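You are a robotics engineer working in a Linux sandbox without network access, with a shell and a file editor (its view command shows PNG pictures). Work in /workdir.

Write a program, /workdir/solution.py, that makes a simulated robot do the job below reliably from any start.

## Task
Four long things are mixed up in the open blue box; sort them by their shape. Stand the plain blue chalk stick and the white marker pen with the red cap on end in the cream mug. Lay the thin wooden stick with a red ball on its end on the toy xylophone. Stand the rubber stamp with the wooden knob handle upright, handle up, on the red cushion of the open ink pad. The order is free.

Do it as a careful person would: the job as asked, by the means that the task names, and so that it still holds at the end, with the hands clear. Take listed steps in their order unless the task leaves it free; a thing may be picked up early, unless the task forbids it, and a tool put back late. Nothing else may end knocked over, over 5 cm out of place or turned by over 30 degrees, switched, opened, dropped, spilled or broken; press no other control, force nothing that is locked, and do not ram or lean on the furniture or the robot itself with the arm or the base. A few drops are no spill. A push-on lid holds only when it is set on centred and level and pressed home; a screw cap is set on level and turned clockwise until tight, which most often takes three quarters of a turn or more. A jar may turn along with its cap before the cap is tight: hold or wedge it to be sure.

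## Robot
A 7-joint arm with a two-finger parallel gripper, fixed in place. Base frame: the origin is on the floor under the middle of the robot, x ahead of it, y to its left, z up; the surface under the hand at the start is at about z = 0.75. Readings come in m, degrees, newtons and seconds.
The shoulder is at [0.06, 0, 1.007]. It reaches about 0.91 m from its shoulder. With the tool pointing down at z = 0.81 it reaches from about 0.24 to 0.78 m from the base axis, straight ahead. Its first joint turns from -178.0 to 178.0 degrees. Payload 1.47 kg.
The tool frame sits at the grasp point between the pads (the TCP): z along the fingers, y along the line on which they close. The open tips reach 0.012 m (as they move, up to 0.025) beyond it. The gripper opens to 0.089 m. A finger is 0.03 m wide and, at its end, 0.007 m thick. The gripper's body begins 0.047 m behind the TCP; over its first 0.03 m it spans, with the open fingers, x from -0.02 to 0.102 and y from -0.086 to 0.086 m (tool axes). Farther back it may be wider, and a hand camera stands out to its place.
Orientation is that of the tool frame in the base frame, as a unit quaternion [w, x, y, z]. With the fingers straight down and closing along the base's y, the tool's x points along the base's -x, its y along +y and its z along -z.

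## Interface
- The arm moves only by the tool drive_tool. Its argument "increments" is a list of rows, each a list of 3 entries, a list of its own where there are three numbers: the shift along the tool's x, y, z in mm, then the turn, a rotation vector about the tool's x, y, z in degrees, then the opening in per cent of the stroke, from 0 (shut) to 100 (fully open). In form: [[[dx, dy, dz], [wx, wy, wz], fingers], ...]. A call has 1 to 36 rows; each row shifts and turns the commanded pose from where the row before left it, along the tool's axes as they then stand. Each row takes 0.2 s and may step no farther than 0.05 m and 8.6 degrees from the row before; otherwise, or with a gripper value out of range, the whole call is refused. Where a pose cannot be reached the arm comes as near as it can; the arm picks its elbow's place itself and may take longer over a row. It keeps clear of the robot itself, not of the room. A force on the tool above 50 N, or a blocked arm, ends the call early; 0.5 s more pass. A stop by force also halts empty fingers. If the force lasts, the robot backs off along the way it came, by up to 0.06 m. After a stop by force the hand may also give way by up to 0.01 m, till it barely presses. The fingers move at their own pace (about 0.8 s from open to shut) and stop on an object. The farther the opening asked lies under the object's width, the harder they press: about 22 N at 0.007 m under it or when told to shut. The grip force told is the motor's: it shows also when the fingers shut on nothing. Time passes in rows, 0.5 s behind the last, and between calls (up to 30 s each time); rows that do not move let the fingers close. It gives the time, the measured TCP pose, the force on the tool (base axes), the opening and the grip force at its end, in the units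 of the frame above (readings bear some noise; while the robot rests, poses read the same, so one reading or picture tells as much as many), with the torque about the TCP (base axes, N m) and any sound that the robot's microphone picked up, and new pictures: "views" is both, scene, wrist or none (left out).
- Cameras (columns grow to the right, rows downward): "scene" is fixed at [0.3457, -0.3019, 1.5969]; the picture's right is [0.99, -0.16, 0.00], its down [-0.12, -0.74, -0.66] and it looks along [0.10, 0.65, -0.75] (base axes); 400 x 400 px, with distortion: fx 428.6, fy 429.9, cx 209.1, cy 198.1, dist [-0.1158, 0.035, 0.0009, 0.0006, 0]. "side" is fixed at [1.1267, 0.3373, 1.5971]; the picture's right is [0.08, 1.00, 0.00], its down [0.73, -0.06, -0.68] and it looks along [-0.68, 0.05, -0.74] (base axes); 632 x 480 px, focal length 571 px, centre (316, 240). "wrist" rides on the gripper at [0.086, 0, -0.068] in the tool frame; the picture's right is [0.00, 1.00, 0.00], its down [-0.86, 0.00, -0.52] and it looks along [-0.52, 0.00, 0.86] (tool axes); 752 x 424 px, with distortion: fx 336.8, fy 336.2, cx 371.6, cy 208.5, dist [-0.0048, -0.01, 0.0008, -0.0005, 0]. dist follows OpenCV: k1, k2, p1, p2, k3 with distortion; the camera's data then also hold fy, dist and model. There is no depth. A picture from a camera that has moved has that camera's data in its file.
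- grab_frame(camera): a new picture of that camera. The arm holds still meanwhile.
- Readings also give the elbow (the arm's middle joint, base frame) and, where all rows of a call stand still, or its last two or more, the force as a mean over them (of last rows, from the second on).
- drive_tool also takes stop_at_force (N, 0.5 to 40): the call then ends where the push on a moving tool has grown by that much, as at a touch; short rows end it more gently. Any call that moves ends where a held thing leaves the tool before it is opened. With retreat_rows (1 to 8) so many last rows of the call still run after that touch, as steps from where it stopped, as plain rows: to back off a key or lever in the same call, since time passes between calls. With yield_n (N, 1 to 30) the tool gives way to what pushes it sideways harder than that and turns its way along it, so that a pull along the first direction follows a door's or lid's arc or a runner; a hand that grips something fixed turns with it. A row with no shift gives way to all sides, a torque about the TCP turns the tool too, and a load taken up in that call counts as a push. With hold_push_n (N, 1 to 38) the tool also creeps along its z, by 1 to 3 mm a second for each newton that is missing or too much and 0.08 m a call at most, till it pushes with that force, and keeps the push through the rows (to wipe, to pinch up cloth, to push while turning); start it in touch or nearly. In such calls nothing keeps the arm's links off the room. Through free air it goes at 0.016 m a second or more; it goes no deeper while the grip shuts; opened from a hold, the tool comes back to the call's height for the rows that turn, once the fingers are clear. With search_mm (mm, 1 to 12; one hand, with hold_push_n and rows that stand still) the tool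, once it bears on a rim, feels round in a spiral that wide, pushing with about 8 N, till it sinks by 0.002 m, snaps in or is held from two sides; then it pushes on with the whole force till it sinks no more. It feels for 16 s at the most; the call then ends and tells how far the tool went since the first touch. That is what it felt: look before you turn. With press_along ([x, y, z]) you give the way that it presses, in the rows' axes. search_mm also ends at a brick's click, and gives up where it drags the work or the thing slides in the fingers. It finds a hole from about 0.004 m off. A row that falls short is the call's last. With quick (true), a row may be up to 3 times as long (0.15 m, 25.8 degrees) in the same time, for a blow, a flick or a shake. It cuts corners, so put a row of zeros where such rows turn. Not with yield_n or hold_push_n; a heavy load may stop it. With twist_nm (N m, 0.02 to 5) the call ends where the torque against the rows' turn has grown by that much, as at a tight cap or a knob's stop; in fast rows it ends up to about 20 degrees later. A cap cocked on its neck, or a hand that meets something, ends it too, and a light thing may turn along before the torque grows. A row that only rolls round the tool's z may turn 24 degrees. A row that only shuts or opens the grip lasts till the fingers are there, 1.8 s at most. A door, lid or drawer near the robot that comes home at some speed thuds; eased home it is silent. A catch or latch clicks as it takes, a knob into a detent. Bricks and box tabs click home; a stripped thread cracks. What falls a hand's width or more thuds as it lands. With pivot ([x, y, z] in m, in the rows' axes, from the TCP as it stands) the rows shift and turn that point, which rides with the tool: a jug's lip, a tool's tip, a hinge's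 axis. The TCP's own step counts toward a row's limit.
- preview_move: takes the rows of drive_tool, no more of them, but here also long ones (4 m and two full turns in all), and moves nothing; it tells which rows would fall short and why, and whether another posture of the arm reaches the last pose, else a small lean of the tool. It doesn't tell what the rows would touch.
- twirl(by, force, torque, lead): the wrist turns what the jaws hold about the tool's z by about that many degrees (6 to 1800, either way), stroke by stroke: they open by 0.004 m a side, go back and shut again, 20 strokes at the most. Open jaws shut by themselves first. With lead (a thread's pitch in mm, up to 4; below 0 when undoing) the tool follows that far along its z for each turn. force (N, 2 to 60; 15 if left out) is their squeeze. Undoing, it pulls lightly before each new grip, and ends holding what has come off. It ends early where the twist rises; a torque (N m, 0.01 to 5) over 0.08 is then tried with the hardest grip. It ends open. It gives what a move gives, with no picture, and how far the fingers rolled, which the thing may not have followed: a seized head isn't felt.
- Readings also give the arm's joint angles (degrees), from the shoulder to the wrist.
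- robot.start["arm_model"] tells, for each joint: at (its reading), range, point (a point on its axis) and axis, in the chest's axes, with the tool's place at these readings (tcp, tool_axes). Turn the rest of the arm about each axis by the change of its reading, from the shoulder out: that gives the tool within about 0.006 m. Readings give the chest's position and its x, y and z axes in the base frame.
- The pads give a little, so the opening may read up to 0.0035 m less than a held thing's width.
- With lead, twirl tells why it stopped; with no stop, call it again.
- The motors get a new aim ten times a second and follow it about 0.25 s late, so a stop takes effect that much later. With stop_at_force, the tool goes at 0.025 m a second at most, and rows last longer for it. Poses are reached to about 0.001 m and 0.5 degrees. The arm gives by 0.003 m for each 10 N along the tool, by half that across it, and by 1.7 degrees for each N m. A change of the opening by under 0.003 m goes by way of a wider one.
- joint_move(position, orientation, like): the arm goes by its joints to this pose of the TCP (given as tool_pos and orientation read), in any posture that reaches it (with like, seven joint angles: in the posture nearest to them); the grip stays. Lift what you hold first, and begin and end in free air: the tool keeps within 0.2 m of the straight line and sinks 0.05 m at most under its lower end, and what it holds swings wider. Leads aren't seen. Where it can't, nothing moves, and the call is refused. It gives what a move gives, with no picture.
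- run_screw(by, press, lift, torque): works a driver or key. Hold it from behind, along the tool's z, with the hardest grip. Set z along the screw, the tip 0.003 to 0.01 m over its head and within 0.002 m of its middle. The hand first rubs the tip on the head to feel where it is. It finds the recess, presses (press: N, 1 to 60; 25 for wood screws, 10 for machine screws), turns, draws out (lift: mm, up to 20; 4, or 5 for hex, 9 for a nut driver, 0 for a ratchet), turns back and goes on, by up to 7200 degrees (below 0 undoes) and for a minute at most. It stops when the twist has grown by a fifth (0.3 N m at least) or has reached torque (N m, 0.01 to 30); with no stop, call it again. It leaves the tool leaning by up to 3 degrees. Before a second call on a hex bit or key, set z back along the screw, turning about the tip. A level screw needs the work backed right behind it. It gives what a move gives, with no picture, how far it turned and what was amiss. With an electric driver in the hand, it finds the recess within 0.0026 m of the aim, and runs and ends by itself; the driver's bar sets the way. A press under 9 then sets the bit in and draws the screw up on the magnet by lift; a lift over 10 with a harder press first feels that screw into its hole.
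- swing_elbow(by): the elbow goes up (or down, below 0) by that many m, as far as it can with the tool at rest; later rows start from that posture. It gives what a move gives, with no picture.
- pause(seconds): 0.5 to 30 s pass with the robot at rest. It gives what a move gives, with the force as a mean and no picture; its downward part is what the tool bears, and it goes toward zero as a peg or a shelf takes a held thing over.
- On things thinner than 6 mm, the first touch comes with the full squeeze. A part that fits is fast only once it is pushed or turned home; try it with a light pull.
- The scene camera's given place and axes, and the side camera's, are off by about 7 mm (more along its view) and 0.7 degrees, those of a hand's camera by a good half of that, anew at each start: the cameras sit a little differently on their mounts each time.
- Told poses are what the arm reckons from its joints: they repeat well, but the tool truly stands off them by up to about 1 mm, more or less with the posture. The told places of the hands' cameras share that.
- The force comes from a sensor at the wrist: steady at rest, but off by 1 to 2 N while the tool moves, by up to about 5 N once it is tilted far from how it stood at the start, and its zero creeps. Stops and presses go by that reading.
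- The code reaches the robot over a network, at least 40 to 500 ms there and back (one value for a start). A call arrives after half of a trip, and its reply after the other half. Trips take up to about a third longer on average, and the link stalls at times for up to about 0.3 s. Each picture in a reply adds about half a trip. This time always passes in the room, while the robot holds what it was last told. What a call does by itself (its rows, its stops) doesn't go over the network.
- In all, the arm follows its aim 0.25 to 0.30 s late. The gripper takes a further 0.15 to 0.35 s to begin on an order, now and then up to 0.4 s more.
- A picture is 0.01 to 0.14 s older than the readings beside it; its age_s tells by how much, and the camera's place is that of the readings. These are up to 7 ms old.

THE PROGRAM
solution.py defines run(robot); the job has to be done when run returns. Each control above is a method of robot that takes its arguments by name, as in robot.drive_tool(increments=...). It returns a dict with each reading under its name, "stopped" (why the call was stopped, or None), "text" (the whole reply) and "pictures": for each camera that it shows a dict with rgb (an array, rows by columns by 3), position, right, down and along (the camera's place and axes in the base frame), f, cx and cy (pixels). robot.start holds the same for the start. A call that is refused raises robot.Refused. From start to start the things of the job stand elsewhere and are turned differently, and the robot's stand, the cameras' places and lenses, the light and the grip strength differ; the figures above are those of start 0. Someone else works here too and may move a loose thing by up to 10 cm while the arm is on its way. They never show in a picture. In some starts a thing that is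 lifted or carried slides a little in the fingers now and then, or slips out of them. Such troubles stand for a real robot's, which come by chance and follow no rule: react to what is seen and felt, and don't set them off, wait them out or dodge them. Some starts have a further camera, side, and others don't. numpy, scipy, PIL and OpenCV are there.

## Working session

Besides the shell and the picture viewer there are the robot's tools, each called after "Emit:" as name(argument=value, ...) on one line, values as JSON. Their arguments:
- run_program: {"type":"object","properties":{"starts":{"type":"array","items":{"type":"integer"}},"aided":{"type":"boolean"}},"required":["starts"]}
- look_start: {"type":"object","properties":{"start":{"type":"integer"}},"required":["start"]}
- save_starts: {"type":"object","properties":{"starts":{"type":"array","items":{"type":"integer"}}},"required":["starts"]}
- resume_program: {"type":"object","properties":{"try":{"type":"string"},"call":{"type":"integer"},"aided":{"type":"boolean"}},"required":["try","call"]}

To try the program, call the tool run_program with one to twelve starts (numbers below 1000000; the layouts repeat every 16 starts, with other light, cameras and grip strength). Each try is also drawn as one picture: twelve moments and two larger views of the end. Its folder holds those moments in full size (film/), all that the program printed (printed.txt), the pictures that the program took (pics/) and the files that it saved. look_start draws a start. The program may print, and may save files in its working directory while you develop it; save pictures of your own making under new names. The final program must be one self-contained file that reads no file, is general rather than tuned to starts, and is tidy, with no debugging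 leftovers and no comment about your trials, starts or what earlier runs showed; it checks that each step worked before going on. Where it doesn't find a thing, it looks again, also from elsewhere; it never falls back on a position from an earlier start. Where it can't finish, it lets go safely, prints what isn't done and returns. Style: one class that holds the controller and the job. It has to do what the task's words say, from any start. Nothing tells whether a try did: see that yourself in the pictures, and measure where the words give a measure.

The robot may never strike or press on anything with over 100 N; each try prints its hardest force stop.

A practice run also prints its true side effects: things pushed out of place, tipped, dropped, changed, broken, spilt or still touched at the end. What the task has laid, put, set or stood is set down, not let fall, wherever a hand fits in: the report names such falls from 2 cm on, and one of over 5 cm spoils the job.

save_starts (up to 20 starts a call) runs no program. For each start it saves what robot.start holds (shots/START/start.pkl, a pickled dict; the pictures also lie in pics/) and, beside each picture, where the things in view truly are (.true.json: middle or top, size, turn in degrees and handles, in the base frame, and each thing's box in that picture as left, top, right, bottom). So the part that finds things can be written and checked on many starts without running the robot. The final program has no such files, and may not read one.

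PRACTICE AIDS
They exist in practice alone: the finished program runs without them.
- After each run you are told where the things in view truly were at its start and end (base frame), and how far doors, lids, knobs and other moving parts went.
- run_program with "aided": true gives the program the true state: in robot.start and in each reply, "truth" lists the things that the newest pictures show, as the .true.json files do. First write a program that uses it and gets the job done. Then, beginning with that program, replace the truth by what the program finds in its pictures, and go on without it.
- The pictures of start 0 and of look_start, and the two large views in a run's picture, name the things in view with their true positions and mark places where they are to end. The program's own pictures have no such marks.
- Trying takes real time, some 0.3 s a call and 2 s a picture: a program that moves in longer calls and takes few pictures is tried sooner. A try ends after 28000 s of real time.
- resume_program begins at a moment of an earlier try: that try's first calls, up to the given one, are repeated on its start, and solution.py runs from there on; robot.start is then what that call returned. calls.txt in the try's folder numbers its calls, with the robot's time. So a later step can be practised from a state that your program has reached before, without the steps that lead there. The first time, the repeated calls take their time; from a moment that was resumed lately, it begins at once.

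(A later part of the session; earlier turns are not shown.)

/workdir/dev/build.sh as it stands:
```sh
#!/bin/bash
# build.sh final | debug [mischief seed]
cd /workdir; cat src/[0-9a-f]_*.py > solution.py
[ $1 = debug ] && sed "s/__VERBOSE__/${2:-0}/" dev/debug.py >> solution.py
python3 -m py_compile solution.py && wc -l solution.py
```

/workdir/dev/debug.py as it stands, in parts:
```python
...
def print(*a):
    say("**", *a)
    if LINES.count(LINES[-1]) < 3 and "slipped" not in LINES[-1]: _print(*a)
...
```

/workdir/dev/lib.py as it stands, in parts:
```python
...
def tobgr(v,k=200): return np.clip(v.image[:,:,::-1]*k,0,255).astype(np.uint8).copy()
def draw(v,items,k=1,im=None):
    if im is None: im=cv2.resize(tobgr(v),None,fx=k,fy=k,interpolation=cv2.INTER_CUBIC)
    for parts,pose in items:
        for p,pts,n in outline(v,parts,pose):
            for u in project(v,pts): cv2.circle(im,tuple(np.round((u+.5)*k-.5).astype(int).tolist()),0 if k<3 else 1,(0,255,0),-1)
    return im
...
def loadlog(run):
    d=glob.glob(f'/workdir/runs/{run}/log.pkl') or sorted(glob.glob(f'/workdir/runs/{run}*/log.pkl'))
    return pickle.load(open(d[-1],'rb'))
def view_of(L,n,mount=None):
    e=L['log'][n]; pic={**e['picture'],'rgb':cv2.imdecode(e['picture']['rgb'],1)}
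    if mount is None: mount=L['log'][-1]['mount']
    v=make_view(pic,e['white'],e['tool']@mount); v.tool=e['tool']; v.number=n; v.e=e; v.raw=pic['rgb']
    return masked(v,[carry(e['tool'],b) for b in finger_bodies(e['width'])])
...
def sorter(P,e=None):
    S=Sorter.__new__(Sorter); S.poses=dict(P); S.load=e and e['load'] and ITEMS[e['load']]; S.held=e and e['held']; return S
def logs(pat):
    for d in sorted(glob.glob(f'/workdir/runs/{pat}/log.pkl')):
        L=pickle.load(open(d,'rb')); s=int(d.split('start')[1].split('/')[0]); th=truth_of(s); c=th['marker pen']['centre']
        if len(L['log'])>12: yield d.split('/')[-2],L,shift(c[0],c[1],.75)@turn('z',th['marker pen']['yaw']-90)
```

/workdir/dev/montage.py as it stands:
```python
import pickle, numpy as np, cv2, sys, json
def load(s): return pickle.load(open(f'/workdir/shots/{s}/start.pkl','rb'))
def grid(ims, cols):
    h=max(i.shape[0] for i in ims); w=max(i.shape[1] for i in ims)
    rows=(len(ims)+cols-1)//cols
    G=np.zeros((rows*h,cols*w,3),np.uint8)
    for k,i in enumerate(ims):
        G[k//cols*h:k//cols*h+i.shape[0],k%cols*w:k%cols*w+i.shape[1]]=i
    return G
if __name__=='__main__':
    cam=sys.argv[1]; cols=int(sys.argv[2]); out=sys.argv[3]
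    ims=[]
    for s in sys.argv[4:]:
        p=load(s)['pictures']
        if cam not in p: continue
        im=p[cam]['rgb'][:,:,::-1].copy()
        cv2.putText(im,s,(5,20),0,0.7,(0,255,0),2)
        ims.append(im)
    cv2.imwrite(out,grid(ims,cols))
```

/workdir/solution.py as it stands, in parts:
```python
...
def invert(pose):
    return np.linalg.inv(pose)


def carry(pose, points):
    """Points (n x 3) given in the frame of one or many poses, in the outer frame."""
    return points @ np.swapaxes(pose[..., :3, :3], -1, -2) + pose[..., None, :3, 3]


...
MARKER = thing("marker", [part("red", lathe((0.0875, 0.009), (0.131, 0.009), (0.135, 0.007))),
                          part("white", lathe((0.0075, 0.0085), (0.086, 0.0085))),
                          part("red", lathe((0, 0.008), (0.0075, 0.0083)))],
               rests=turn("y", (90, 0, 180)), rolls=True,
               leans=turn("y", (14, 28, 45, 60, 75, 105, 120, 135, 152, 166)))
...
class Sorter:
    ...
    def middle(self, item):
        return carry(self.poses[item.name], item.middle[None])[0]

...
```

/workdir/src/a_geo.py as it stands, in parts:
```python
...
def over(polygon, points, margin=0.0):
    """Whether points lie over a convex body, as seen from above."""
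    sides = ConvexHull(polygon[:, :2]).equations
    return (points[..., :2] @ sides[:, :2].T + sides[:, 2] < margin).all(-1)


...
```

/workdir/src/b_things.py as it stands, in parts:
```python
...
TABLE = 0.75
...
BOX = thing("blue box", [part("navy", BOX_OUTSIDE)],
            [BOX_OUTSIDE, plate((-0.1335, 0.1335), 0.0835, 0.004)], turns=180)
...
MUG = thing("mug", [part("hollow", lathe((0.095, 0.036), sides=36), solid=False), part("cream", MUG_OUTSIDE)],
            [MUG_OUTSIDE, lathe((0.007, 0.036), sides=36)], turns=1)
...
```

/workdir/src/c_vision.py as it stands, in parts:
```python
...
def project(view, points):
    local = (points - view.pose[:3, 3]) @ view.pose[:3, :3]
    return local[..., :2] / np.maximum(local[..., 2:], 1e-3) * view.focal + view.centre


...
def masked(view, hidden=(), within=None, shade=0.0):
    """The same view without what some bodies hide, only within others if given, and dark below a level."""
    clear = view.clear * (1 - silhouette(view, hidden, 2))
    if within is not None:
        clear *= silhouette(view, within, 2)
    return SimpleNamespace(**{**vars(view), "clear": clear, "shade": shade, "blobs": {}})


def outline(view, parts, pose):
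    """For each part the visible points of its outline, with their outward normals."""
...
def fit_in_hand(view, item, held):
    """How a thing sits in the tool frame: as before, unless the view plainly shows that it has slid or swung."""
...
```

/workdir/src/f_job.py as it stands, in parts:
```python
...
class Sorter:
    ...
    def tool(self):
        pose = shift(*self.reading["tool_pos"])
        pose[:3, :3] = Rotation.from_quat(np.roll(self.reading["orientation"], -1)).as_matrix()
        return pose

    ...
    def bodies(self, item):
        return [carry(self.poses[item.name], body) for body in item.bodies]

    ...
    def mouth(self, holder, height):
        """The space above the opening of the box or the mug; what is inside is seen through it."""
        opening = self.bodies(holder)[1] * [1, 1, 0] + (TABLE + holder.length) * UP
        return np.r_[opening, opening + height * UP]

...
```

View /workdir/dev/v.png

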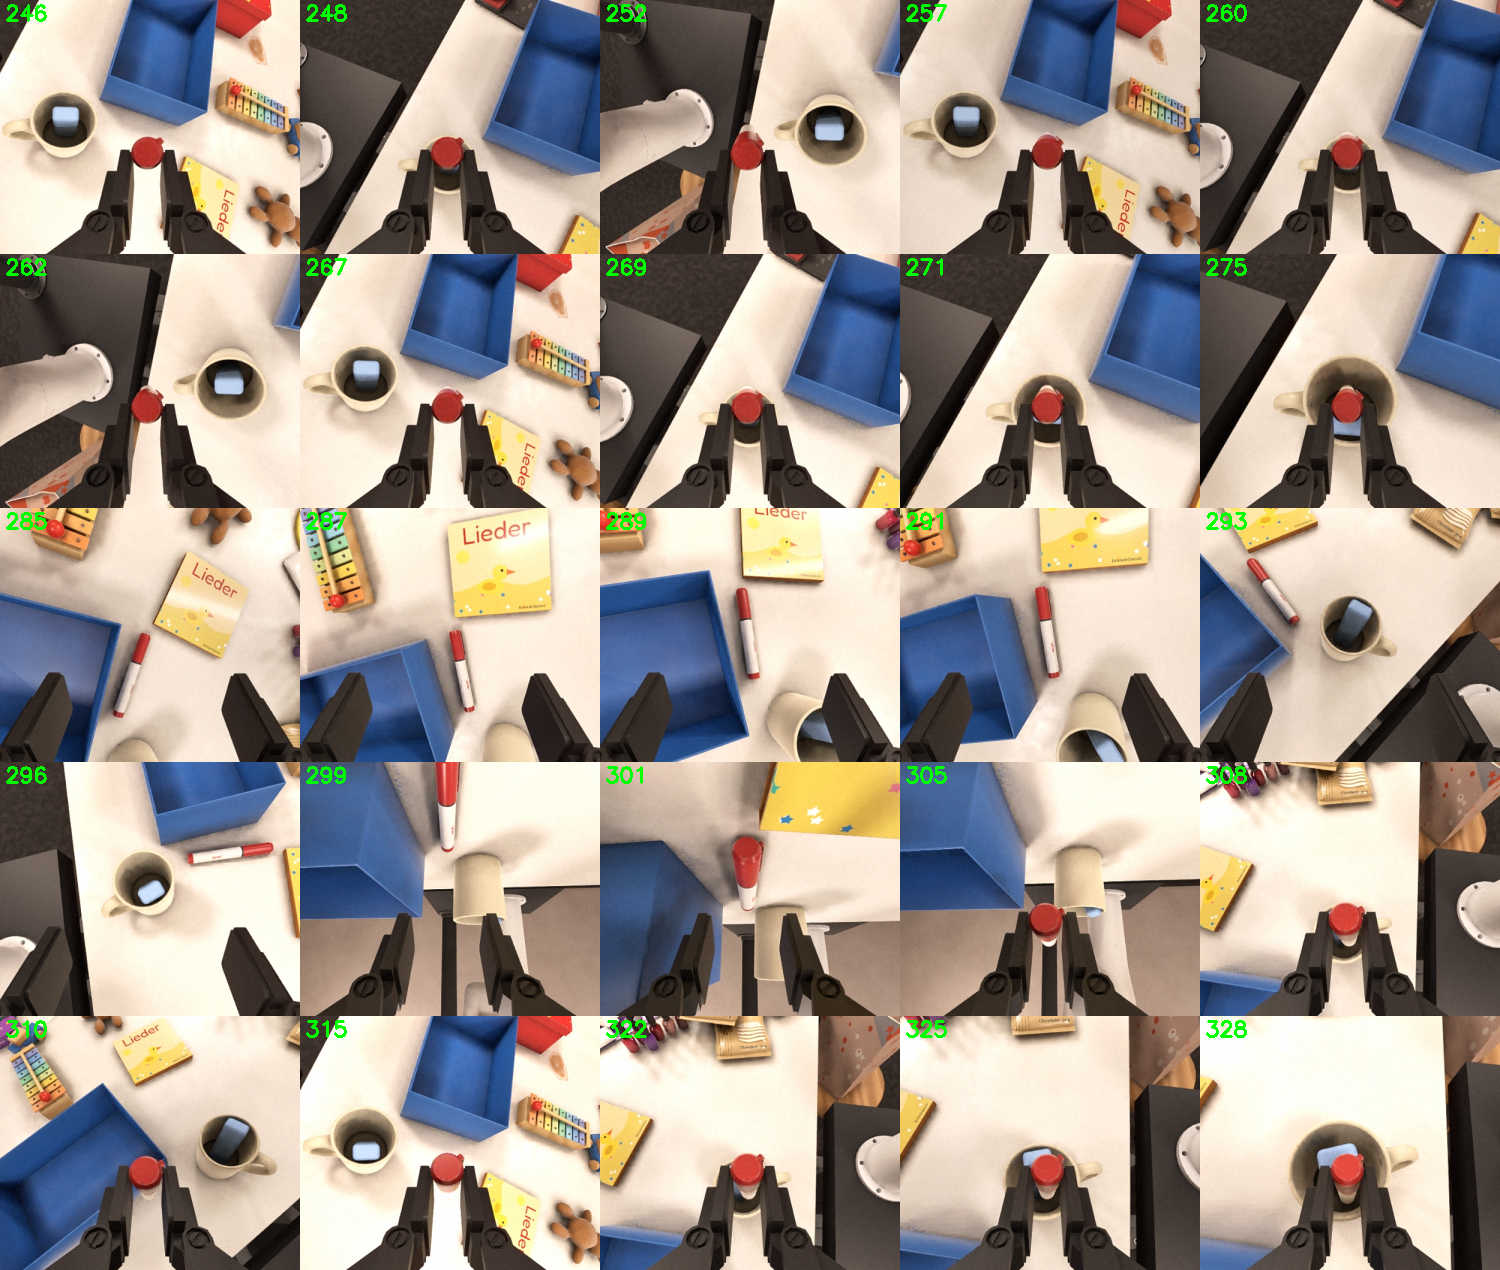

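```bash
cd /workdir && cat > dev/ends.py <<'P'
import cv2,glob,sys,numpy as np
ims=[]
for d in sorted(glob.glob('/workdir/runs/'+sys.argv[1])):
    f=sorted(glob.glob(d+'/film/*.png'))[-1]; im=cv2.imread(f); im=cv2.resize(im,(400,400)); cv2.putText(im,d.split('start')[1],(5,25),0,.8,(0,255,0),2); ims.append(im)
while len(ims)%4: ims.append(0*ims[0])
cv2.imwrite('/workdir/dev/v.png',np.vstack([np.hstack(ims[i:i+4]) for i in range(0,len(ims),4)]))
P
python3 dev/ends.py '025_*'; cat dev/lib.py; sed -n 1,40p dev/t5.py; ls dev/t1*.py | xargs -I{} sh -c 'echo {} $(head -1 {} | cut -c1-100)'
```

```text
import sys,glob,json,pickle,time
sys.path.insert(0,'/workdir/dev')
from montage import grid,load
for f in sorted(glob.glob('/workdir/src/[a-f]_*.py')): exec(compile(open(f).read(),f,'exec'))
np.set_printoptions(precision=4,suppress=True,linewidth=200)
def tool_of(r):
    q=r['orientation']; T=shift(*r['tool_pos']); T[:3,:3]=Rotation.from_quat([*q[1:],q[0]]).as_matrix(); return T
def truth_of(s):
    th={}
    for c in ['scene','wrist','side']:
        for t in json.load(open(f'/workdir/shots/{s%16}/pics/000_{c}.true.json'))['things']: th[t['name']]=t
    return th
def tobgr(v,k=200): return np.clip(v.image[:,:,::-1]*k,0,255).astype(np.uint8).copy()
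def draw(v,items,k=1,im=None):
    if im is None: im=cv2.resize(tobgr(v),None,fx=k,fy=k,interpolation=cv2.INTER_CUBIC)
    for parts,pose in items:
        for p,pts,n in outline(v,parts,pose):
            for u in project(v,pts): cv2.circle(im,tuple(np.round((u+.5)*k-.5).astype(int).tolist()),0 if k<3 else 1,(0,255,0),-1)
    return im
M0=np.eye(4); M0[:3,:3]=Rotation.from_matrix(np.c_[[0,1,0],[-.856,0,-.517],[-.517,0,.856]]).as_matrix(); M0[:3,3]=[.0864,0,-.0672]
def dataset(pat='/workdir/runs/00[34]_*/data.pkl'):
    BOXP=[part('navy',cuboid((-.1365,.1365),(-.0865,.0865),(0,.097)))]
    for d in sorted(glob.glob(pat)):
        s=int(d.split('start')[1].split('/')[0]); D=pickle.load(open(d,'rb')); th=truth_of(s); w=None; V=[]
        for t,r in D:
            w=table_white(r['pictures']['wrist']['rgb'],w); v=make_view(r['pictures']['wrist'],w); v.tag=t; V.append(v)
            v.pose=tool_of(r)@M0; v.tool=tool_of(r)
            v.clear=masked(v,[carry(v.tool,cuboid((-.015,.015),(sg*.0444,sg*.053),(-.03,.012))) for sg in(1,-1)]+[carry(v.tool,cuboid((-.015,.015),(sg*.0444,sg*.08),(-.05,-.025))) for sg in(1,-1)],margin=14).clear
        c=th['marker pen']['centre']; T=shift(c[0],c[1],.75)@turn('z',th['marker pen']['yaw']-90)
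        C,P=fit_camera([v for v in V if v.tag in('box','survey')],BOXP,T)
        for v in V: v.pose=v.tool@M0@C
        yield s,V,th,T,C,P
def mugc(th):
    t=th['mug']
    if 'top' in t: return np.array(t['top'][:2])
    a=np.radians(t['yaw']); return np.array(t['centre'][:2])-0.0185*np.array([np.cos(a),np.sin(a)])
def padc(th):
    t=th['ink pad']
    if 'top' in t: return np.array(t['top'][:2])
    a=np.radians(t['yaw']-90); return np.array(t['centre'][:2])+0.0365*np.array([np.cos(a),np.sin(a)])
def rectify(v,T,ex,ey,res):
    X,Y=np.meshgrid(np.arange(-ex,ex,res),np.arange(ey,-ey,-res))
    uv=project(v,carry(T,np.c_[X.ravel(),Y.ravel(),0*X.ravel()])).reshape(*X.shape,2).astype(np.float32)
    return cv2.remap(tobgr(v),uv,None,cv2.INTER_CUBIC)
def ticks(im,ex,ey,res):
    for x in np.arange(-round(ex*100),round(ex*100)+1):
        u=int((x/100+ex)/res); cv2.line(im,(u,0),(u,14 if x%5==0 else 6),(0,255,0)); cv2.line(im,(u,im.shape[0]//2-3),(u,im.shape[0]//2+3),(0,255,0))
    for y in np.arange(-round(ey*100),round(ey*100)+1):
        u=int((ey-y/100)/res); cv2.line(im,(0,u),(14 if y%5==0 else 6,u),(0,255,0)); cv2.line(im,(im.shape[1]//2-3,u),(im.shape[1]//2+3,u),(0,255,0))
    return im
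ITEMS={i.name:i for i in HOLDERS+LONG_THINGS}
def loadlog(run):
    d=glob.glob(f'/workdir/runs/{run}/log.pkl') or sorted(glob.glob(f'/workdir/runs/{run}*/log.pkl'))
    return pickle.load(open(d[-1],'rb'))
def view_of(L,n,mount=None):
    e=L['log'][n]; pic={**e['picture'],'rgb':cv2.imdecode(e['picture']['rgb'],1)}
    if mount is None: mount=L['log'][-1]['mount']
    v=make_view(pic,e['white'],e['tool']@mount); v.tool=e['tool']; v.number=n; v.e=e; v.raw=pic['rgb']
    return masked(v,[carry(e['tool'],b) for b in finger_bodies(e['width'])])
TRUE_NAMES = {"chalk": "chalk stick", "stamp": "rubber stamp", "marker": "marker pen", "mallet": "xylophone mallet",
              "blue box": "gift box", "mug": "mug", "ink pad": "ink pad", "xylophone": "toy xylophone"}
def true_poses(L,n,box):
    """true poses of things at plain rest, from the newest truth at or before view n (and after, for holders)"""
    P={BOX.name:box}; e=L['log'][n]
    for it in HOLDERS[1:]+LONG_THINGS:
        t=next((t for t in e['truth'] if t['name']==TRUE_NAMES[it.name]),None)
        if not t or it.name==e['load']: continue
        if it is MUG: P[it.name]=shift(*mugc({'mug':t}),.75)
        elif it is PAD: P[it.name]=shift(*padc({'ink pad':t}),.75)@turn('z',t['yaw'])
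        elif it is XYLOPHONE: P[it.name]=shift(*t['centre'][:2],.75)@turn('z',t['yaw']+90)
        else:
            lo,hi=t['foot_top_z']; r=it.rests[0]
            if it is MARKER and hi-lo>.13: r=it.rests[1]
            elif it is MARKER and hi-lo>.03 or it is MALLET and hi-lo>.035 or it in(CHALK,STAMP) and t['tilt']>3: continue
            z=t['centre'][2]-carry(r,it.middle[None])[0,2]-(.0035 if it is MALLET else 0)
            z=min((.75,.754,.757,.764,.79),key=lambda l:abs(l-z))
            P[it.name]=shift(*t['centre'][:2],z)@turn('z',t['yaw'])@shift(*-carry(r,it.middle[None])[0,:2])@r
    return P
def sorter(P,e=None):
    S=Sorter.__new__(Sorter); S.poses=dict(P); S.load=e and e['load'] and ITEMS[e['load']]; S.held=e and e['held']; return S
def logs(pat):
    for d in sorted(glob.glob(f'/workdir/runs/{pat}/log.pkl')):
        L=pickle.load(open(d,'rb')); s=int(d.split('start')[1].split('/')[0]); th=truth_of(s); c=th['marker pen']['centre']
        if len(L['log'])>12: yield d.split('/')[-2],L,shift(c[0],c[1],.75)@turn('z',th['marker pen']['yaw']-90)
from lib import *
def poses_of(s):
    th=truth_of(s); st=load(s); arm=make_arm(st['arm_model'],np.array(st['chest position']))
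    c=th['marker pen']['centre']; box=shift(c[0],c[1],.75)@turn('z',th['marker pen']['yaw']-90)
    pad=shift(*padc(th),.75)@turn('z',th['ink pad']['yaw']); t=th['toy xylophone']; xy=shift(*t['centre'][:2],.75)@turn('z',t['yaw']+90)
    P={BOX.name:box,PAD.name:pad,XYLOPHONE.name:xy,MUG.name:shift(*mugc(th),.75)}
    for it,n in [(CHALK,'chalk stick'),(STAMP,'rubber stamp'),(MARKER,'marker pen'),(MALLET,'xylophone mallet')]:
        t=th[n]; r=it.rests[0]; P[it.name]=shift(*t['centre'][:2],.754)@turn('z',t['yaw'])@shift(*-carry(r,it.middle[None])[0,:2])@r
    return arm,P
def world_for(arm,P,it):
    return make_world(arm,P,[carry(P[o.name],b) for o in HOLDERS+LONG_THINGS if o is not it for b in o.bodies],np.full((220,220),.75))
def desc(w,T):
    q,c=postures(w.arm,T[None]); return f'lean {np.degrees(np.arccos(-T[2,2])):.0f} up {T[2,0]:+.1f} q {q[0].round().astype(int)} {c[0]:.1f}'
if __name__=='__main__':
  for s in map(int,sys.argv[1:]):
    arm,P=poses_of(s)
    for it in LONG_THINGS:
      for k in range(3):
        t0=time.time(); w=world_for(arm,P,it); H=grasps(w,it,P[it.name]); t1=time.time()
        try: i,T,final=plan(w,it,H)
        except TypeError as e: print(s,it.name,'NO PLAN'); break
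        print(s,it.name,f'{H.costs[i]:.1f} op {H.openings[i]:.3f} at {invert(H.held[i])[2,3]:.3f}',desc(w,H.tools[i]),'->',desc(w,T@invert(H.held[i])),f'{t1-t0:.1f}+{time.time()-t1:.1f}s')
        P[it.name]=T
        if final: break
dev/t1.py from lib import __pycache__ dev pics runs shots solution.py src start0
dev/t10.py from lib import __pycache__ dev pics runs shots solution.py src start0
dev/t11.py from lib import __pycache__ dev pics runs shots solution.py src start0
dev/t12.py from lib import __pycache__ dev pics runs shots solution.py src start0
dev/t13.py from lib import __pycache__ dev pics runs shots solution.py src start0
dev/t14.py from t16 import __pycache__ dev pics runs shots solution.py src start0
dev/t15.py from lib import __pycache__ dev pics runs shots solution.py src start0
dev/t16.py # planner coverage for things that lie anywhere in the box
dev/t17.py from fake import __pycache__ dev pics runs shots solution.py src start0
dev/t18.py from t5 import __pycache__ dev pics runs shots solution.py src start0
```

View /workdir/dev/v.png

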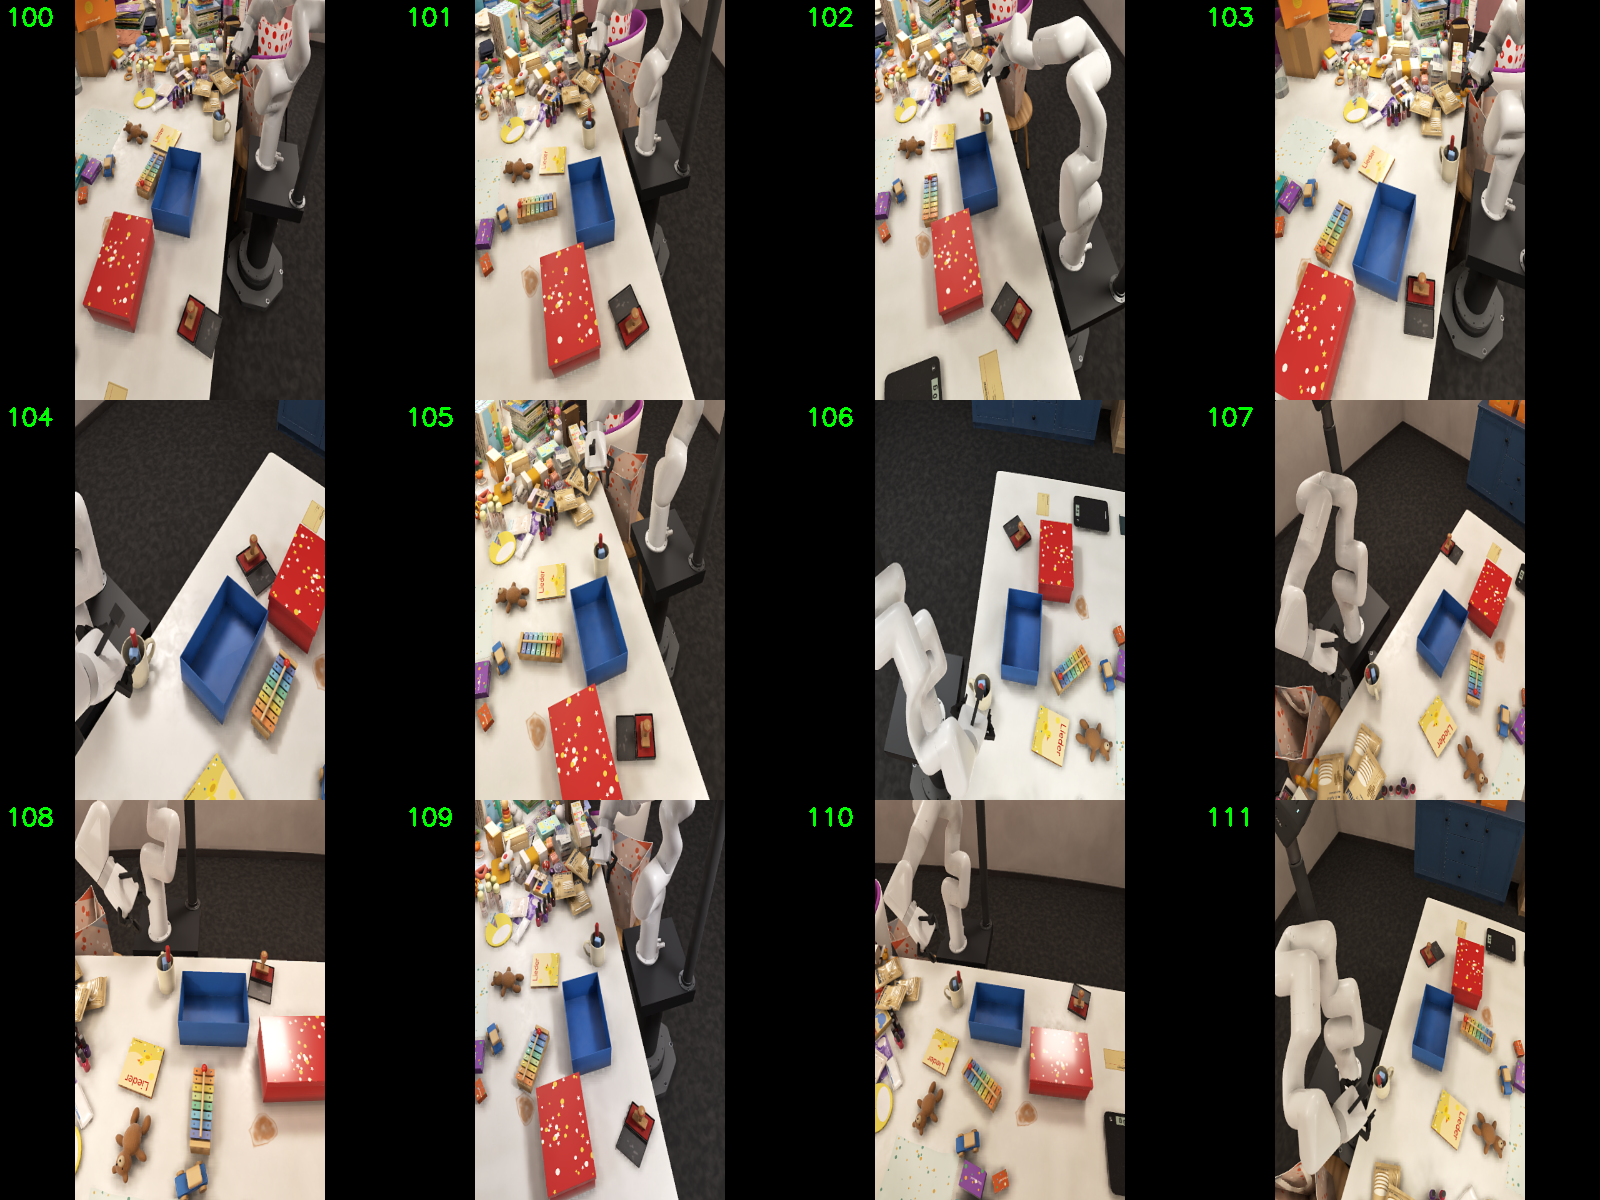

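```bash
cd /workdir && cp solution.py dev/old/solution_12of12.py && cat > dev/t19.py <<'P'
# in-hand views of the marker with truth: how end-on, how far off the held pose was
from lib import *
out=[]
for name,L,box in logs('0[12][0-9]_*'):
    for n,e in enumerate(L['log']):
        if e['load']=='marker' and e['held'] is not None:
            t=next((t for t in e['truth'] if t['name']=='marker pen'),None)
            if not t or 'centre' not in t: continue
            h=e['held']; ha=e.get('held_after'); 
            cam=e['mount'][:3,3]; mid=carry(h,MARKER.middle[None])[0]; d=(mid-cam)/np.linalg.norm(mid-cam)
            ang=np.degrees(np.arccos(abs(d@h[:3,2])))
            true=carry(invert(e['tool']),np.array([t['centre']]))[0]
            err=true-mid; erra=true-carry(ha,MARKER.middle[None])[0] if ha is not None else None
            out.append(dict(run=name,n=n,ang=ang,err=err,erra=erra,checked='held_after' in e,place=invert(h)[2,3],true=true))
pickle.dump(out,open('/tmp/H19.pkl','wb'))
print(len(out)); A=np.array([o['ang'] for o in out]); print(np.histogram(A,[0,5,10,15,20,30,45,60,90]))
for o in out:
    if o['checked'] and (np.linalg.norm(o['err'])>.0035 or np.linalg.norm(o['erra'])>.0035): print(o['run'],o['n'],f"ang {o['ang']:.0f} at {o['place']:.3f}",(1e3*o['err']).round(1),(1e3*o['erra']).round(1))
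P
cd dev && OMP_NUM_THREADS=1 python3 t19.py | tail -70 | cut -c1-130
```

```text
011_start5 69 ang 80 at 0.124 [-1.8  2.   2.9] [-1.8  2.   2.9]
012_start8 59 ang 61 at 0.027 [-2.1  1.5 13. ] [-2.1  1.5 13. ]
012_start8 72 ang 63 at 0.029 [-1.9 -1.1  3.2] [-1.9 -1.1  3.2]
012_start8 73 ang 63 at 0.029 [-2.3 -0.6  3.1] [-2.3 -0.6  3.1]
012_start8 75 ang 63 at 0.029 [-1.1 -0.2  4.5] [-1.1 -0.2  4.5]
012_start8 76 ang 63 at 0.029 [-2.7 -0.8  7.4] [ 0. -0. -0.]
012_start8 82 ang 64 at 0.032 [-2.6  1.   6.8] [-2.6  1.   6.8]
012_start8 83 ang 64 at 0.032 [-3.8  0.1  8.3] [ 0. -0. -0.]
012_start8 86 ang 64 at 0.036 [-1.5  0.2  3.7] [-0.  0. -0.]
012_start8 92 ang 64 at 0.037 [ 0.5 -0.6  3.6] [ 0.5 -0.6  3.6]
014_start0 66 ang 82 at 0.124 [-2.9 -0.6  2.6] [-2.9 -0.6  2.6]
014_start0 67 ang 82 at 0.124 [-2.3 -0.2  2.8] [-0.3 -1.5 -1.2]
015_start8 74 ang 79 at 0.125 [ 0.7 -3.3 -1.6] [ 0.7 -3.3 -1.6]
015_start8 75 ang 79 at 0.125 [ 0.4 -3.7 -1.6] [ 2.9 -3.8 -1.9]
016_start18 84 ang 61 at 0.043 [-3.2 -0.   1.8] [-3.2 -0.   1.8]
016_start18 86 ang 61 at 0.043 [-2.8 -0.8  2.1] [-2.8 -0.8  2.1]
018_start11 37 ang 61 at 0.073 [-1.  -3.5  1.2] [-1.  -3.5  1.2]
018_start11 38 ang 61 at 0.073 [-2.2 -3.   1.4] [-2.2 -3.   1.4]
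018_start11 39 ang 61 at 0.073 [-1.8 -3.5  0.9] [-1.8 -3.5  0.9]
018_start11 40 ang 61 at 0.073 [-1.3 -4.   1.1] [-1.3 -4.   1.1]
019_start21 159 ang 64 at 0.073 [-0.4 -3.8  1.2] [-0.4 -3.8  1.2]
019_start21 160 ang 64 at 0.073 [-0.3 -4.   1.1] [ 0.3 -1.5  0.6]
019_start23 84 ang 83 at 0.124 [-1.6  0.5  3.2] [-1.6  0.5  3.2]
019_start26 112 ang 82 at 0.125 [-4.2 -0.3  6.2] [-4.2 -0.3  6.2]
019_start26 113 ang 82 at 0.125 [-4.9 -0.3  7. ] [ 0.7 -1.9  0.5]
019_start26 118 ang 74 at 0.127 [-2.  -2.  -2.4] [-2.  -2.  -2.4]
019_start26 119 ang 74 at 0.127 [-0.5 -1.6 -6.1] [ 3.9 -1.3  0.1]
019_start26 120 ang 77 at 0.120 [ 3.3 -2.   0.6] [ 3.3 -2.   0.6]
019_start26 121 ang 77 at 0.120 [ 3.2 -2.   0.6] [ 7.5 -2.2 -5. ]
020_start29 88 ang 62 at 0.043 [-1.2  1.9  9.7] [-1.1  2.6  2.4]
020_start29 90 ang 80 at 0.036 [-0.8  1.7  3.2] [ 0.3  1.5 -0.8]
020_start29 135 ang 81 at 0.124 [-4.1 -0.3  4.4] [-4.1 -0.3  4.4]
020_start29 136 ang 81 at 0.124 [-4.9 -0.5  3.7] [ 0.6 -1.2 -1.8]
020_start29 138 ang 73 at 0.127 [-2.3 -1.  -3.2] [-2.3 -1.  -3.2]
020_start29 141 ang 73 at 0.127 [-1.6 -1.3 -3.5] [-1.6 -1.3 -3.5]
020_start29 142 ang 73 at 0.127 [-1.6 -1.6 -2.9] [ 1.1 -1.5 -2.7]
020_start29 143 ang 72 at 0.125 [ 1.3 -1.6 -3.4] [ 1.3 -1.6 -3.4]
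020_start30 77 ang 81 at 0.125 [-2.9 -1.4  3.9] [-2.9 -1.4  3.9]
020_start30 78 ang 81 at 0.125 [-3.3 -1.1  3.9] [ 0.5 -1.   0.2]
020_start31 73 ang 82 at 0.124 [-0.7 -0.9 -0.2] [ 5.7 -2.3 -5.5]
021_start38 105 ang 53 at 0.068 [-0.8 -3.5  0.8] [-0.8 -3.5  0.8]
021_start38 106 ang 53 at 0.068 [-1.  -3.8  0.8] [-1.  -3.8  0.8]
021_start38 108 ang 53 at 0.068 [-0.9 -3.8  1.1] [-0.9 -3.8  1.1]
021_start40 70 ang 81 at 0.125 [-2.1 -1.4  2.9] [-2.1 -1.4  2.9]
021_start40 72 ang 81 at 0.125 [-2.8 -1.2  4.1] [-2.8 -1.2  4.1]
021_start40 74 ang 81 at 0.125 [-3.6 -1.4  5. ] [-3.6 -1.4  5. ]
021_start40 86 ang 81 at 0.125 [-3.6 -1.6  5.8] [-3.6 -1.6  5.8]
021_start40 88 ang 81 at 0.125 [-5.8 -1.5  8.9] [-5.8 -1.5  8.9]
021_start40 90 ang 81 at 0.125 [-8.3 -1.3 11.1] [-8.3 -1.3 11.1]
021_start40 124 ang 79 at 0.014 [ -0.1  -1.5 -14.5] [-0.7 -1.5  0. ]
021_start40 126 ang 61 at 0.020 [-0.7 -1.5  3.7] [-0.7 -1.5  3.7]
021_start40 127 ang 61 at 0.020 [-1.2 -0.8  3.9] [-0.9 -0.7  1.9]
021_start40 141 ang 88 at 0.124 [-2.9 -0.1  6.8] [-2.9 -0.1  6.8]
021_start40 144 ang 88 at 0.124 [-5.6 -0.4 12. ] [-5.6 -0.4 12. ]
021_start40 145 ang 88 at 0.124 [-6.8 -0.1 12.7] [-6.8 -0.1 12.7]
021_start40 147 ang 88 at 0.124 [-14.7  -2.2  17.9] [-14.7  -2.2  17.9]
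021_start40 150 ang 88 at 0.124 [-15.2  -1.6  17.7] [-15.2  -1.6  17.7]
021_start40 151 ang 88 at 0.124 [-16.7  -0.   19.4] [-2.4  2.1  4.9]
021_start40 173 ang 75 at 0.126 [-1.7  1.8  2.9] [-1.7  1.8  2.9]
021_start40 174 ang 75 at 0.126 [-2.   1.4  3.2] [-1.   0.3  2.9]
021_start40 175 ang 74 at 0.125 [-2.   0.8  3.1] [-2.   0.8  3.1]
021_start41 61 ang 63 at 0.043 [-4.8  1.3 12.3] [-4.3  1.  -3. ]
021_start41 62 ang 84 at 0.028 [-4.   1.3 -2.4] [-4.   1.3 -2.4]
021_start41 63 ang 84 at 0.028 [-3.9  0.4 -1.9] [-3.9  0.4 -1.9]
021_start41 64 ang 84 at 0.028 [-4.9  0.4 -0.5] [-3.5  0.5 -1.3]
021_start41 157 ang 66 at 0.097 [-2.   3.8  1.1] [-2.   3.8  1.1]
021_start41 158 ang 66 at 0.097 [-2.6  3.6  0.5] [-2.6  3.6  0.5]
021_start41 159 ang 66 at 0.097 [-2.3  3.9  1.1] [-2.3  3.9  1.1]
021_start41 160 ang 66 at 0.097 [-2.4  3.5  0.9] [-2.4  3.5  0.9]
021_start41 171 ang 80 at 0.125 [-3.2  1.   1.1] [-3.2  1.   0.5]
```

```bash
cd /workdir/dev && cat > t20.py <<'P'
from lib import *
def hold_view(L,n):
    e=L['log'][n]; v=view_of(L,n); S=sorter(e['poses'],e); S.reading={'tool_pos':e['tool'][:3,3],'orientation':np.roll(Rotation.from_matrix(e['tool'][:3,:3]).as_quat(),1)}
    points = carry(S.tool @ S.held, S.load.points)
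    for holder in (BOX, MUG):
        if holder.name in S.poses and over(S.bodies(holder)[0], points[points[:, 2] < TABLE + holder.length]).any():
            v = masked(v, within=[S.mouth(holder, 0.15)])
    return v,e
if __name__=='__main__':
    ims=[]
    for a in sys.argv[1:]:
        run,ns=a.split(':'); L=loadlog(run)
        for n in map(int,ns.split(',')):
            v,e=hold_view(L,n); im=draw(v,[(MARKER.parts,v.tool@e['held'])]); im[v.clear<.5]//=2
            im=im[:,226:526].copy(); cv2.putText(im,f'{n}',(5,20),0,.7,(0,255,255),2); ims.append(im)
    while len(ims)%5: ims.append(0*ims[0])
    cv2.imwrite('v.png',np.vstack([np.hstack(ims[i:i+5]) for i in range(0,len(ims),5)]))
P
OMP_NUM_THREADS=1 python3 t20.py 021_start40:70,74,88,90,141,144,147,150 019_start26:112 020_start31:73
```

```text
(no output)
```

View /workdir/dev/v.png

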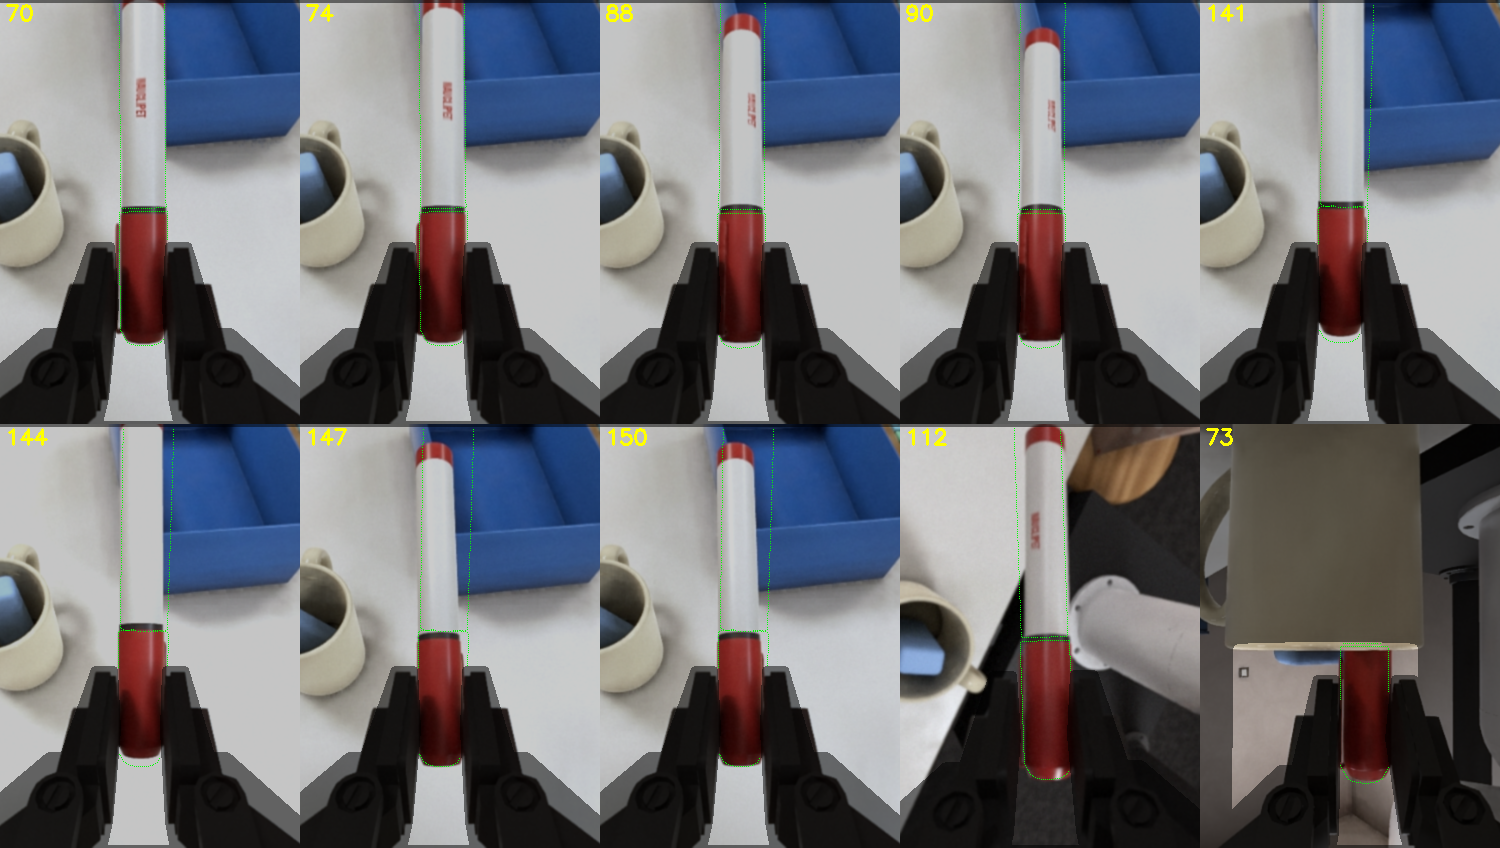

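```bash
cd /workdir/dev && cat > t21.py <<'P'
# bench of fit_in_hand on logged views of the held marker and chalk
from t20 import *
import re,os
from multiprocessing import Pool
def collect():
    out=[]
    for name,L,box in logs('0[12][0-9]_*'):
        if name<'014': continue
        txt=open(f'/workdir/runs/{name}/log.txt').read()
        for it,n in re.findall(r'hold (marker|chalk) v(\d+)',txt):
            n=int(n); e=L['log'][n]; t=next((t for t in e['truth'] if t['name']==TRUE_NAMES[it]),None)
            if not t or 'centre' not in t or e['load']!=it: continue
            out.append(dict(run=name,n=n,item=it,L=dict(log={n:e,-1:dict(mount=L['log'][-1]['mount'])}),true=carry(invert(e['tool']),np.array([t['centre']]))[0],
                            low=t['foot_top_z'][0]))
    return out
def one(o):
    it=ITEMS[o['item']]; v,e=hold_view(o['L'],o['n']); h=e['held']; t0=time.time(); h2=fit_in_hand(v,it,h)
    d=carry(h,it.middle[None])[0]-e['mount'][:3,3]
    return dict(run=o['run'],n=o['n'],item=o['item'],low=o['low'],before=o['true']-carry(h,it.middle[None])[0],after=o['true']-carry(h2,it.middle[None])[0],
                changed=h2 is not h,ang=np.degrees(np.arccos(abs(d@h[:3,2])/np.linalg.norm(d))),place=invert(h)[2,3],t=time.time()-t0,axis=h[:3,2])
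if __name__=='__main__':
    if not os.path.exists('/tmp/H21.pkl'): pickle.dump(collect(),open('/tmp/H21.pkl','wb'))
    D=pickle.load(open('/tmp/H21.pkl','rb')); R=Pool(2).map(one,D); pickle.dump(R,open('/tmp/R21.pkl','wb'))
    for item in ('marker','chalk'):
        g=[r for r in R if r['item']==item]
        b,a=(np.array([np.linalg.norm(r[k][[0,2]]) for r in g])*1e3 for k in ('before','after'))
        print(item,len(g),'end-on',sum(r['ang']<25 for r in g),'changed',sum(r['changed'] for r in g),'before',np.histogram(b,[0,2,3,4,6,10,99])[0],'after',np.histogram(a,[0,2,3,4,6,10,99])[0],f"t {np.mean([r['t'] for r in g]):.2f}")
        for r,x,y in zip(g,b,a):
            if y>4 or x>6: print('  ',r['run'],r['n'],f"ang {r['ang']:.0f} at {r['place']:.3f} low {r['low']:.3f} {x:.1f} -> {y:.1f}")
P
OMP_NUM_THREADS=1 timeout 560 python3 t21.py | cut -c1-150 | head -70
```

```text
marker 337 end-on 0 changed 88 before [253  51  20   5   4   4] after [262  52  16   4   2   1] t 0.77
   019_start26 113 ang 82 at 0.125 low 0.883 8.6 -> 0.9
   019_start26 119 ang 74 at 0.127 low 0.886 6.1 -> 3.9
   019_start26 121 ang 77 at 0.120 low 0.757 3.3 -> 9.0
   020_start29 88 ang 62 at 0.043 low 0.859 9.8 -> 2.6
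   020_start29 136 ang 81 at 0.124 low 0.884 6.1 -> 1.9
   020_start31 73 ang 82 at 0.124 low 0.757 0.7 -> 7.9
   021_start40 124 ang 79 at 0.014 low 0.808 14.5 -> 0.7
   021_start40 145 ang 88 at 0.124 low 0.883 14.4 -> 14.4
   021_start40 151 ang 88 at 0.124 low 0.894 25.6 -> 5.5
   021_start41 61 ang 63 at 0.043 low 0.844 13.2 -> 5.2
   021_start41 62 ang 84 at 0.028 low 0.876 4.7 -> 4.7
   021_start41 63 ang 84 at 0.028 low 0.806 4.3 -> 4.3
chalk 208 end-on 4 changed 34 before [162  16   9   5   2  14] after [170  13   6   4   1  14] t 0.39
   016_start19 98 ang 87 at 0.006 low 0.876 1.8 -> 21.2
   016_start19 102 ang 68 at -0.017 low 0.896 20.2 -> 20.2
   016_start19 103 ang 68 at -0.017 low 0.833 20.4 -> 20.4
   016_start19 104 ang 68 at -0.017 low 0.760 20.4 -> 20.4
   016_start19 109 ang 68 at -0.017 low 0.896 20.6 -> 20.6
   016_start19 110 ang 68 at -0.017 low 0.832 20.5 -> 20.5
   016_start19 111 ang 68 at -0.017 low 0.760 20.7 -> 20.7
   016_start19 118 ang 87 at 0.006 low 0.881 0.6 -> 20.6
   016_start19 121 ang 68 at -0.017 low 0.895 19.3 -> 29.2
   016_start19 125 ang 62 at -0.027 low 0.904 28.9 -> 29.0
   016_start19 126 ang 62 at -0.027 low 0.841 29.0 -> 29.0
   016_start19 130 ang 62 at -0.027 low 0.904 29.7 -> 29.7
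   016_start19 131 ang 62 at -0.027 low 0.842 30.1 -> 30.1
   016_start19 132 ang 62 at -0.027 low 0.770 29.5 -> 29.5
   019_start23 15 ang 58 at 0.096 low 0.875 4.3 -> 4.6
   019_start24 97 ang 55 at 0.096 low 0.897 7.8 -> 1.2
   020_start27 15 ang 46 at 0.088 low 0.856 23.5 -> 3.4
   020_start27 18 ang 41 at 0.109 low 0.757 4.3 -> 4.3
   020_start30 15 ang 40 at 0.081 low 0.852 28.5 -> 8.9
   020_start30 16 ang 35 at 0.101 low 0.871 7.9 -> 1.3
   020_start33 16 ang 42 at 0.081 low 0.876 4.2 -> 4.2
   021_start41 17 ang 37 at 0.083 low 0.816 4.1 -> 4.1
```

```bash
cd /workdir && dev/build.sh debug 0 && cd dev && cat > t22.py <<'P'
from t20 import *
ims=[]
for a in sys.argv[1:]:
    run,ns=a.split(':'); L=loadlog(run)
    for n in map(int,ns.split(',')):
        v,e=hold_view(L,n); it=ITEMS[e['load']]; parts=[p for p in it.parts if p.normal is None]; h2=fit_in_hand(v,it,e['held'])
        im=tobgr(v); im[v.clear<.5]//=2
        for h,c in ((e['held'],(0,255,0)),(h2,(0,0,255))):
            for p,pts,_ in outline(v,parts,v.tool@h):
                for u in project(v,pts): cv2.circle(im,tuple(np.round(u).astype(int).tolist()),0,c,-1)
        im=im[:,226:526].copy(); cv2.putText(im,f'{n}',(5,20),0,.7,(0,255,255),2); ims.append(im)
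while len(ims)%5: ims.append(0*ims[0])
cv2.imwrite('v.png',np.vstack([np.hstack(ims[i:i+5]) for i in range(0,len(ims),5)]))
P
OMP_NUM_THREADS=1 python3 t22.py 016_start19:98,118,121 020_start30:15 021_start40:145
```

```text
1637 solution.py
```

View /workdir/dev/v.png

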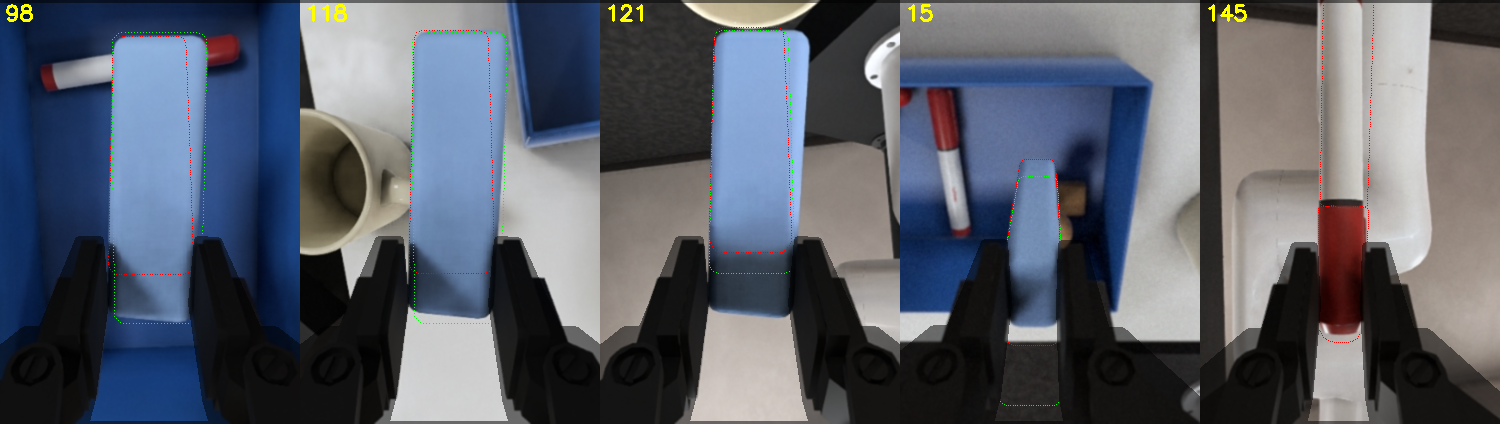

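Emit:
run_program(starts=[108], aided=true)

```text
start 108: the program ran to its end; ended at 485 s after 195 calls; force stops 0; side effects: none; picture: runs/026_start108/film.png
truly, at the start (base frame, m): chalk stick middle [0.485, 0.225, 0.802], turned -90.0 degrees; mug top [0.329, 0.083, 0.757], turned -158.0 degrees; rubber stamp middle [0.42, 0.215, 0.793], turned -90.0 degrees; ink pad top [0.272, 0.532, 0.764], turned -105.0 degrees; marker pen middle [0.45, 0.3, 0.763], turned 0.0 degrees; xylophone mallet middle [0.45, 0.372, 0.765], turned -32.0 degrees; toy xylophone middle [0.719, 0.264, 0.771], turned -92.0 degrees; gift box middle [0.45, 0.3, 0.798], turned -90.0 degrees; mug middle [0.312, 0.076, 0.797], turned -158.0 degrees; song book middle [0.611, 0.02, 0.756], turned -102.0 degrees; ink pad middle [0.307, 0.522, 0.758], turned -105.0 degrees
truly, at the end (base frame, m): chalk stick middle [0.332, 0.077, 0.805], turned -72.0 degrees; rubber stamp middle [0.271, 0.531, 0.803], turned -106.0 degrees; ink pad top [0.272, 0.532, 0.764], turned -105.0 degrees; marker pen middle [0.318, 0.102, 0.824], turned -92.0 degrees; xylophone mallet middle [0.711, 0.265, 0.802], turned 178.0 degrees; toy xylophone middle [0.719, 0.264, 0.771], turned -92.0 degrees; mug middle [0.312, 0.076, 0.797], turned -158.0 degrees; song book middle [0.611, 0.02, 0.756], turned -102.0 degrees; gift box middle [0.45, 0.3, 0.798], turned -90.0 degrees; nail polish bottle cap middle [0.581, -0.217, 0.795], turned -90.0 degrees; rice cake bag middle [0.386, -0.289, 0.764], turned -167.0 degrees; nail polish bottle cap middle [0.575, -0.247, 0.795], turned -90.0 degrees; nail polish bottle cap middle [0.551, -0.268, 0.795], turned -90.0 degrees; nail polish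 bottle cap middle [0.527, -0.289, 0.795], turned -90.0 degrees; nail polish bottle middle [0.581, -0.217, 0.786], turned -90.0 degrees; nail polish bottle cap middle [0.623, -0.205, 0.795], turned -90.0 degrees
truly, parts that move: rear wheels turns from 0 (shut) to 360 (open) degrees: -0 at the start, -0 to -0 on the way, -0 at the end; front wheels turns from 0 (shut) to 360 (open) degrees: -0 at the start, -0 to -0 on the way, -0 at the end
all four things are in their places
end t 484.2 calls 195 pics 78 cpu 31
```

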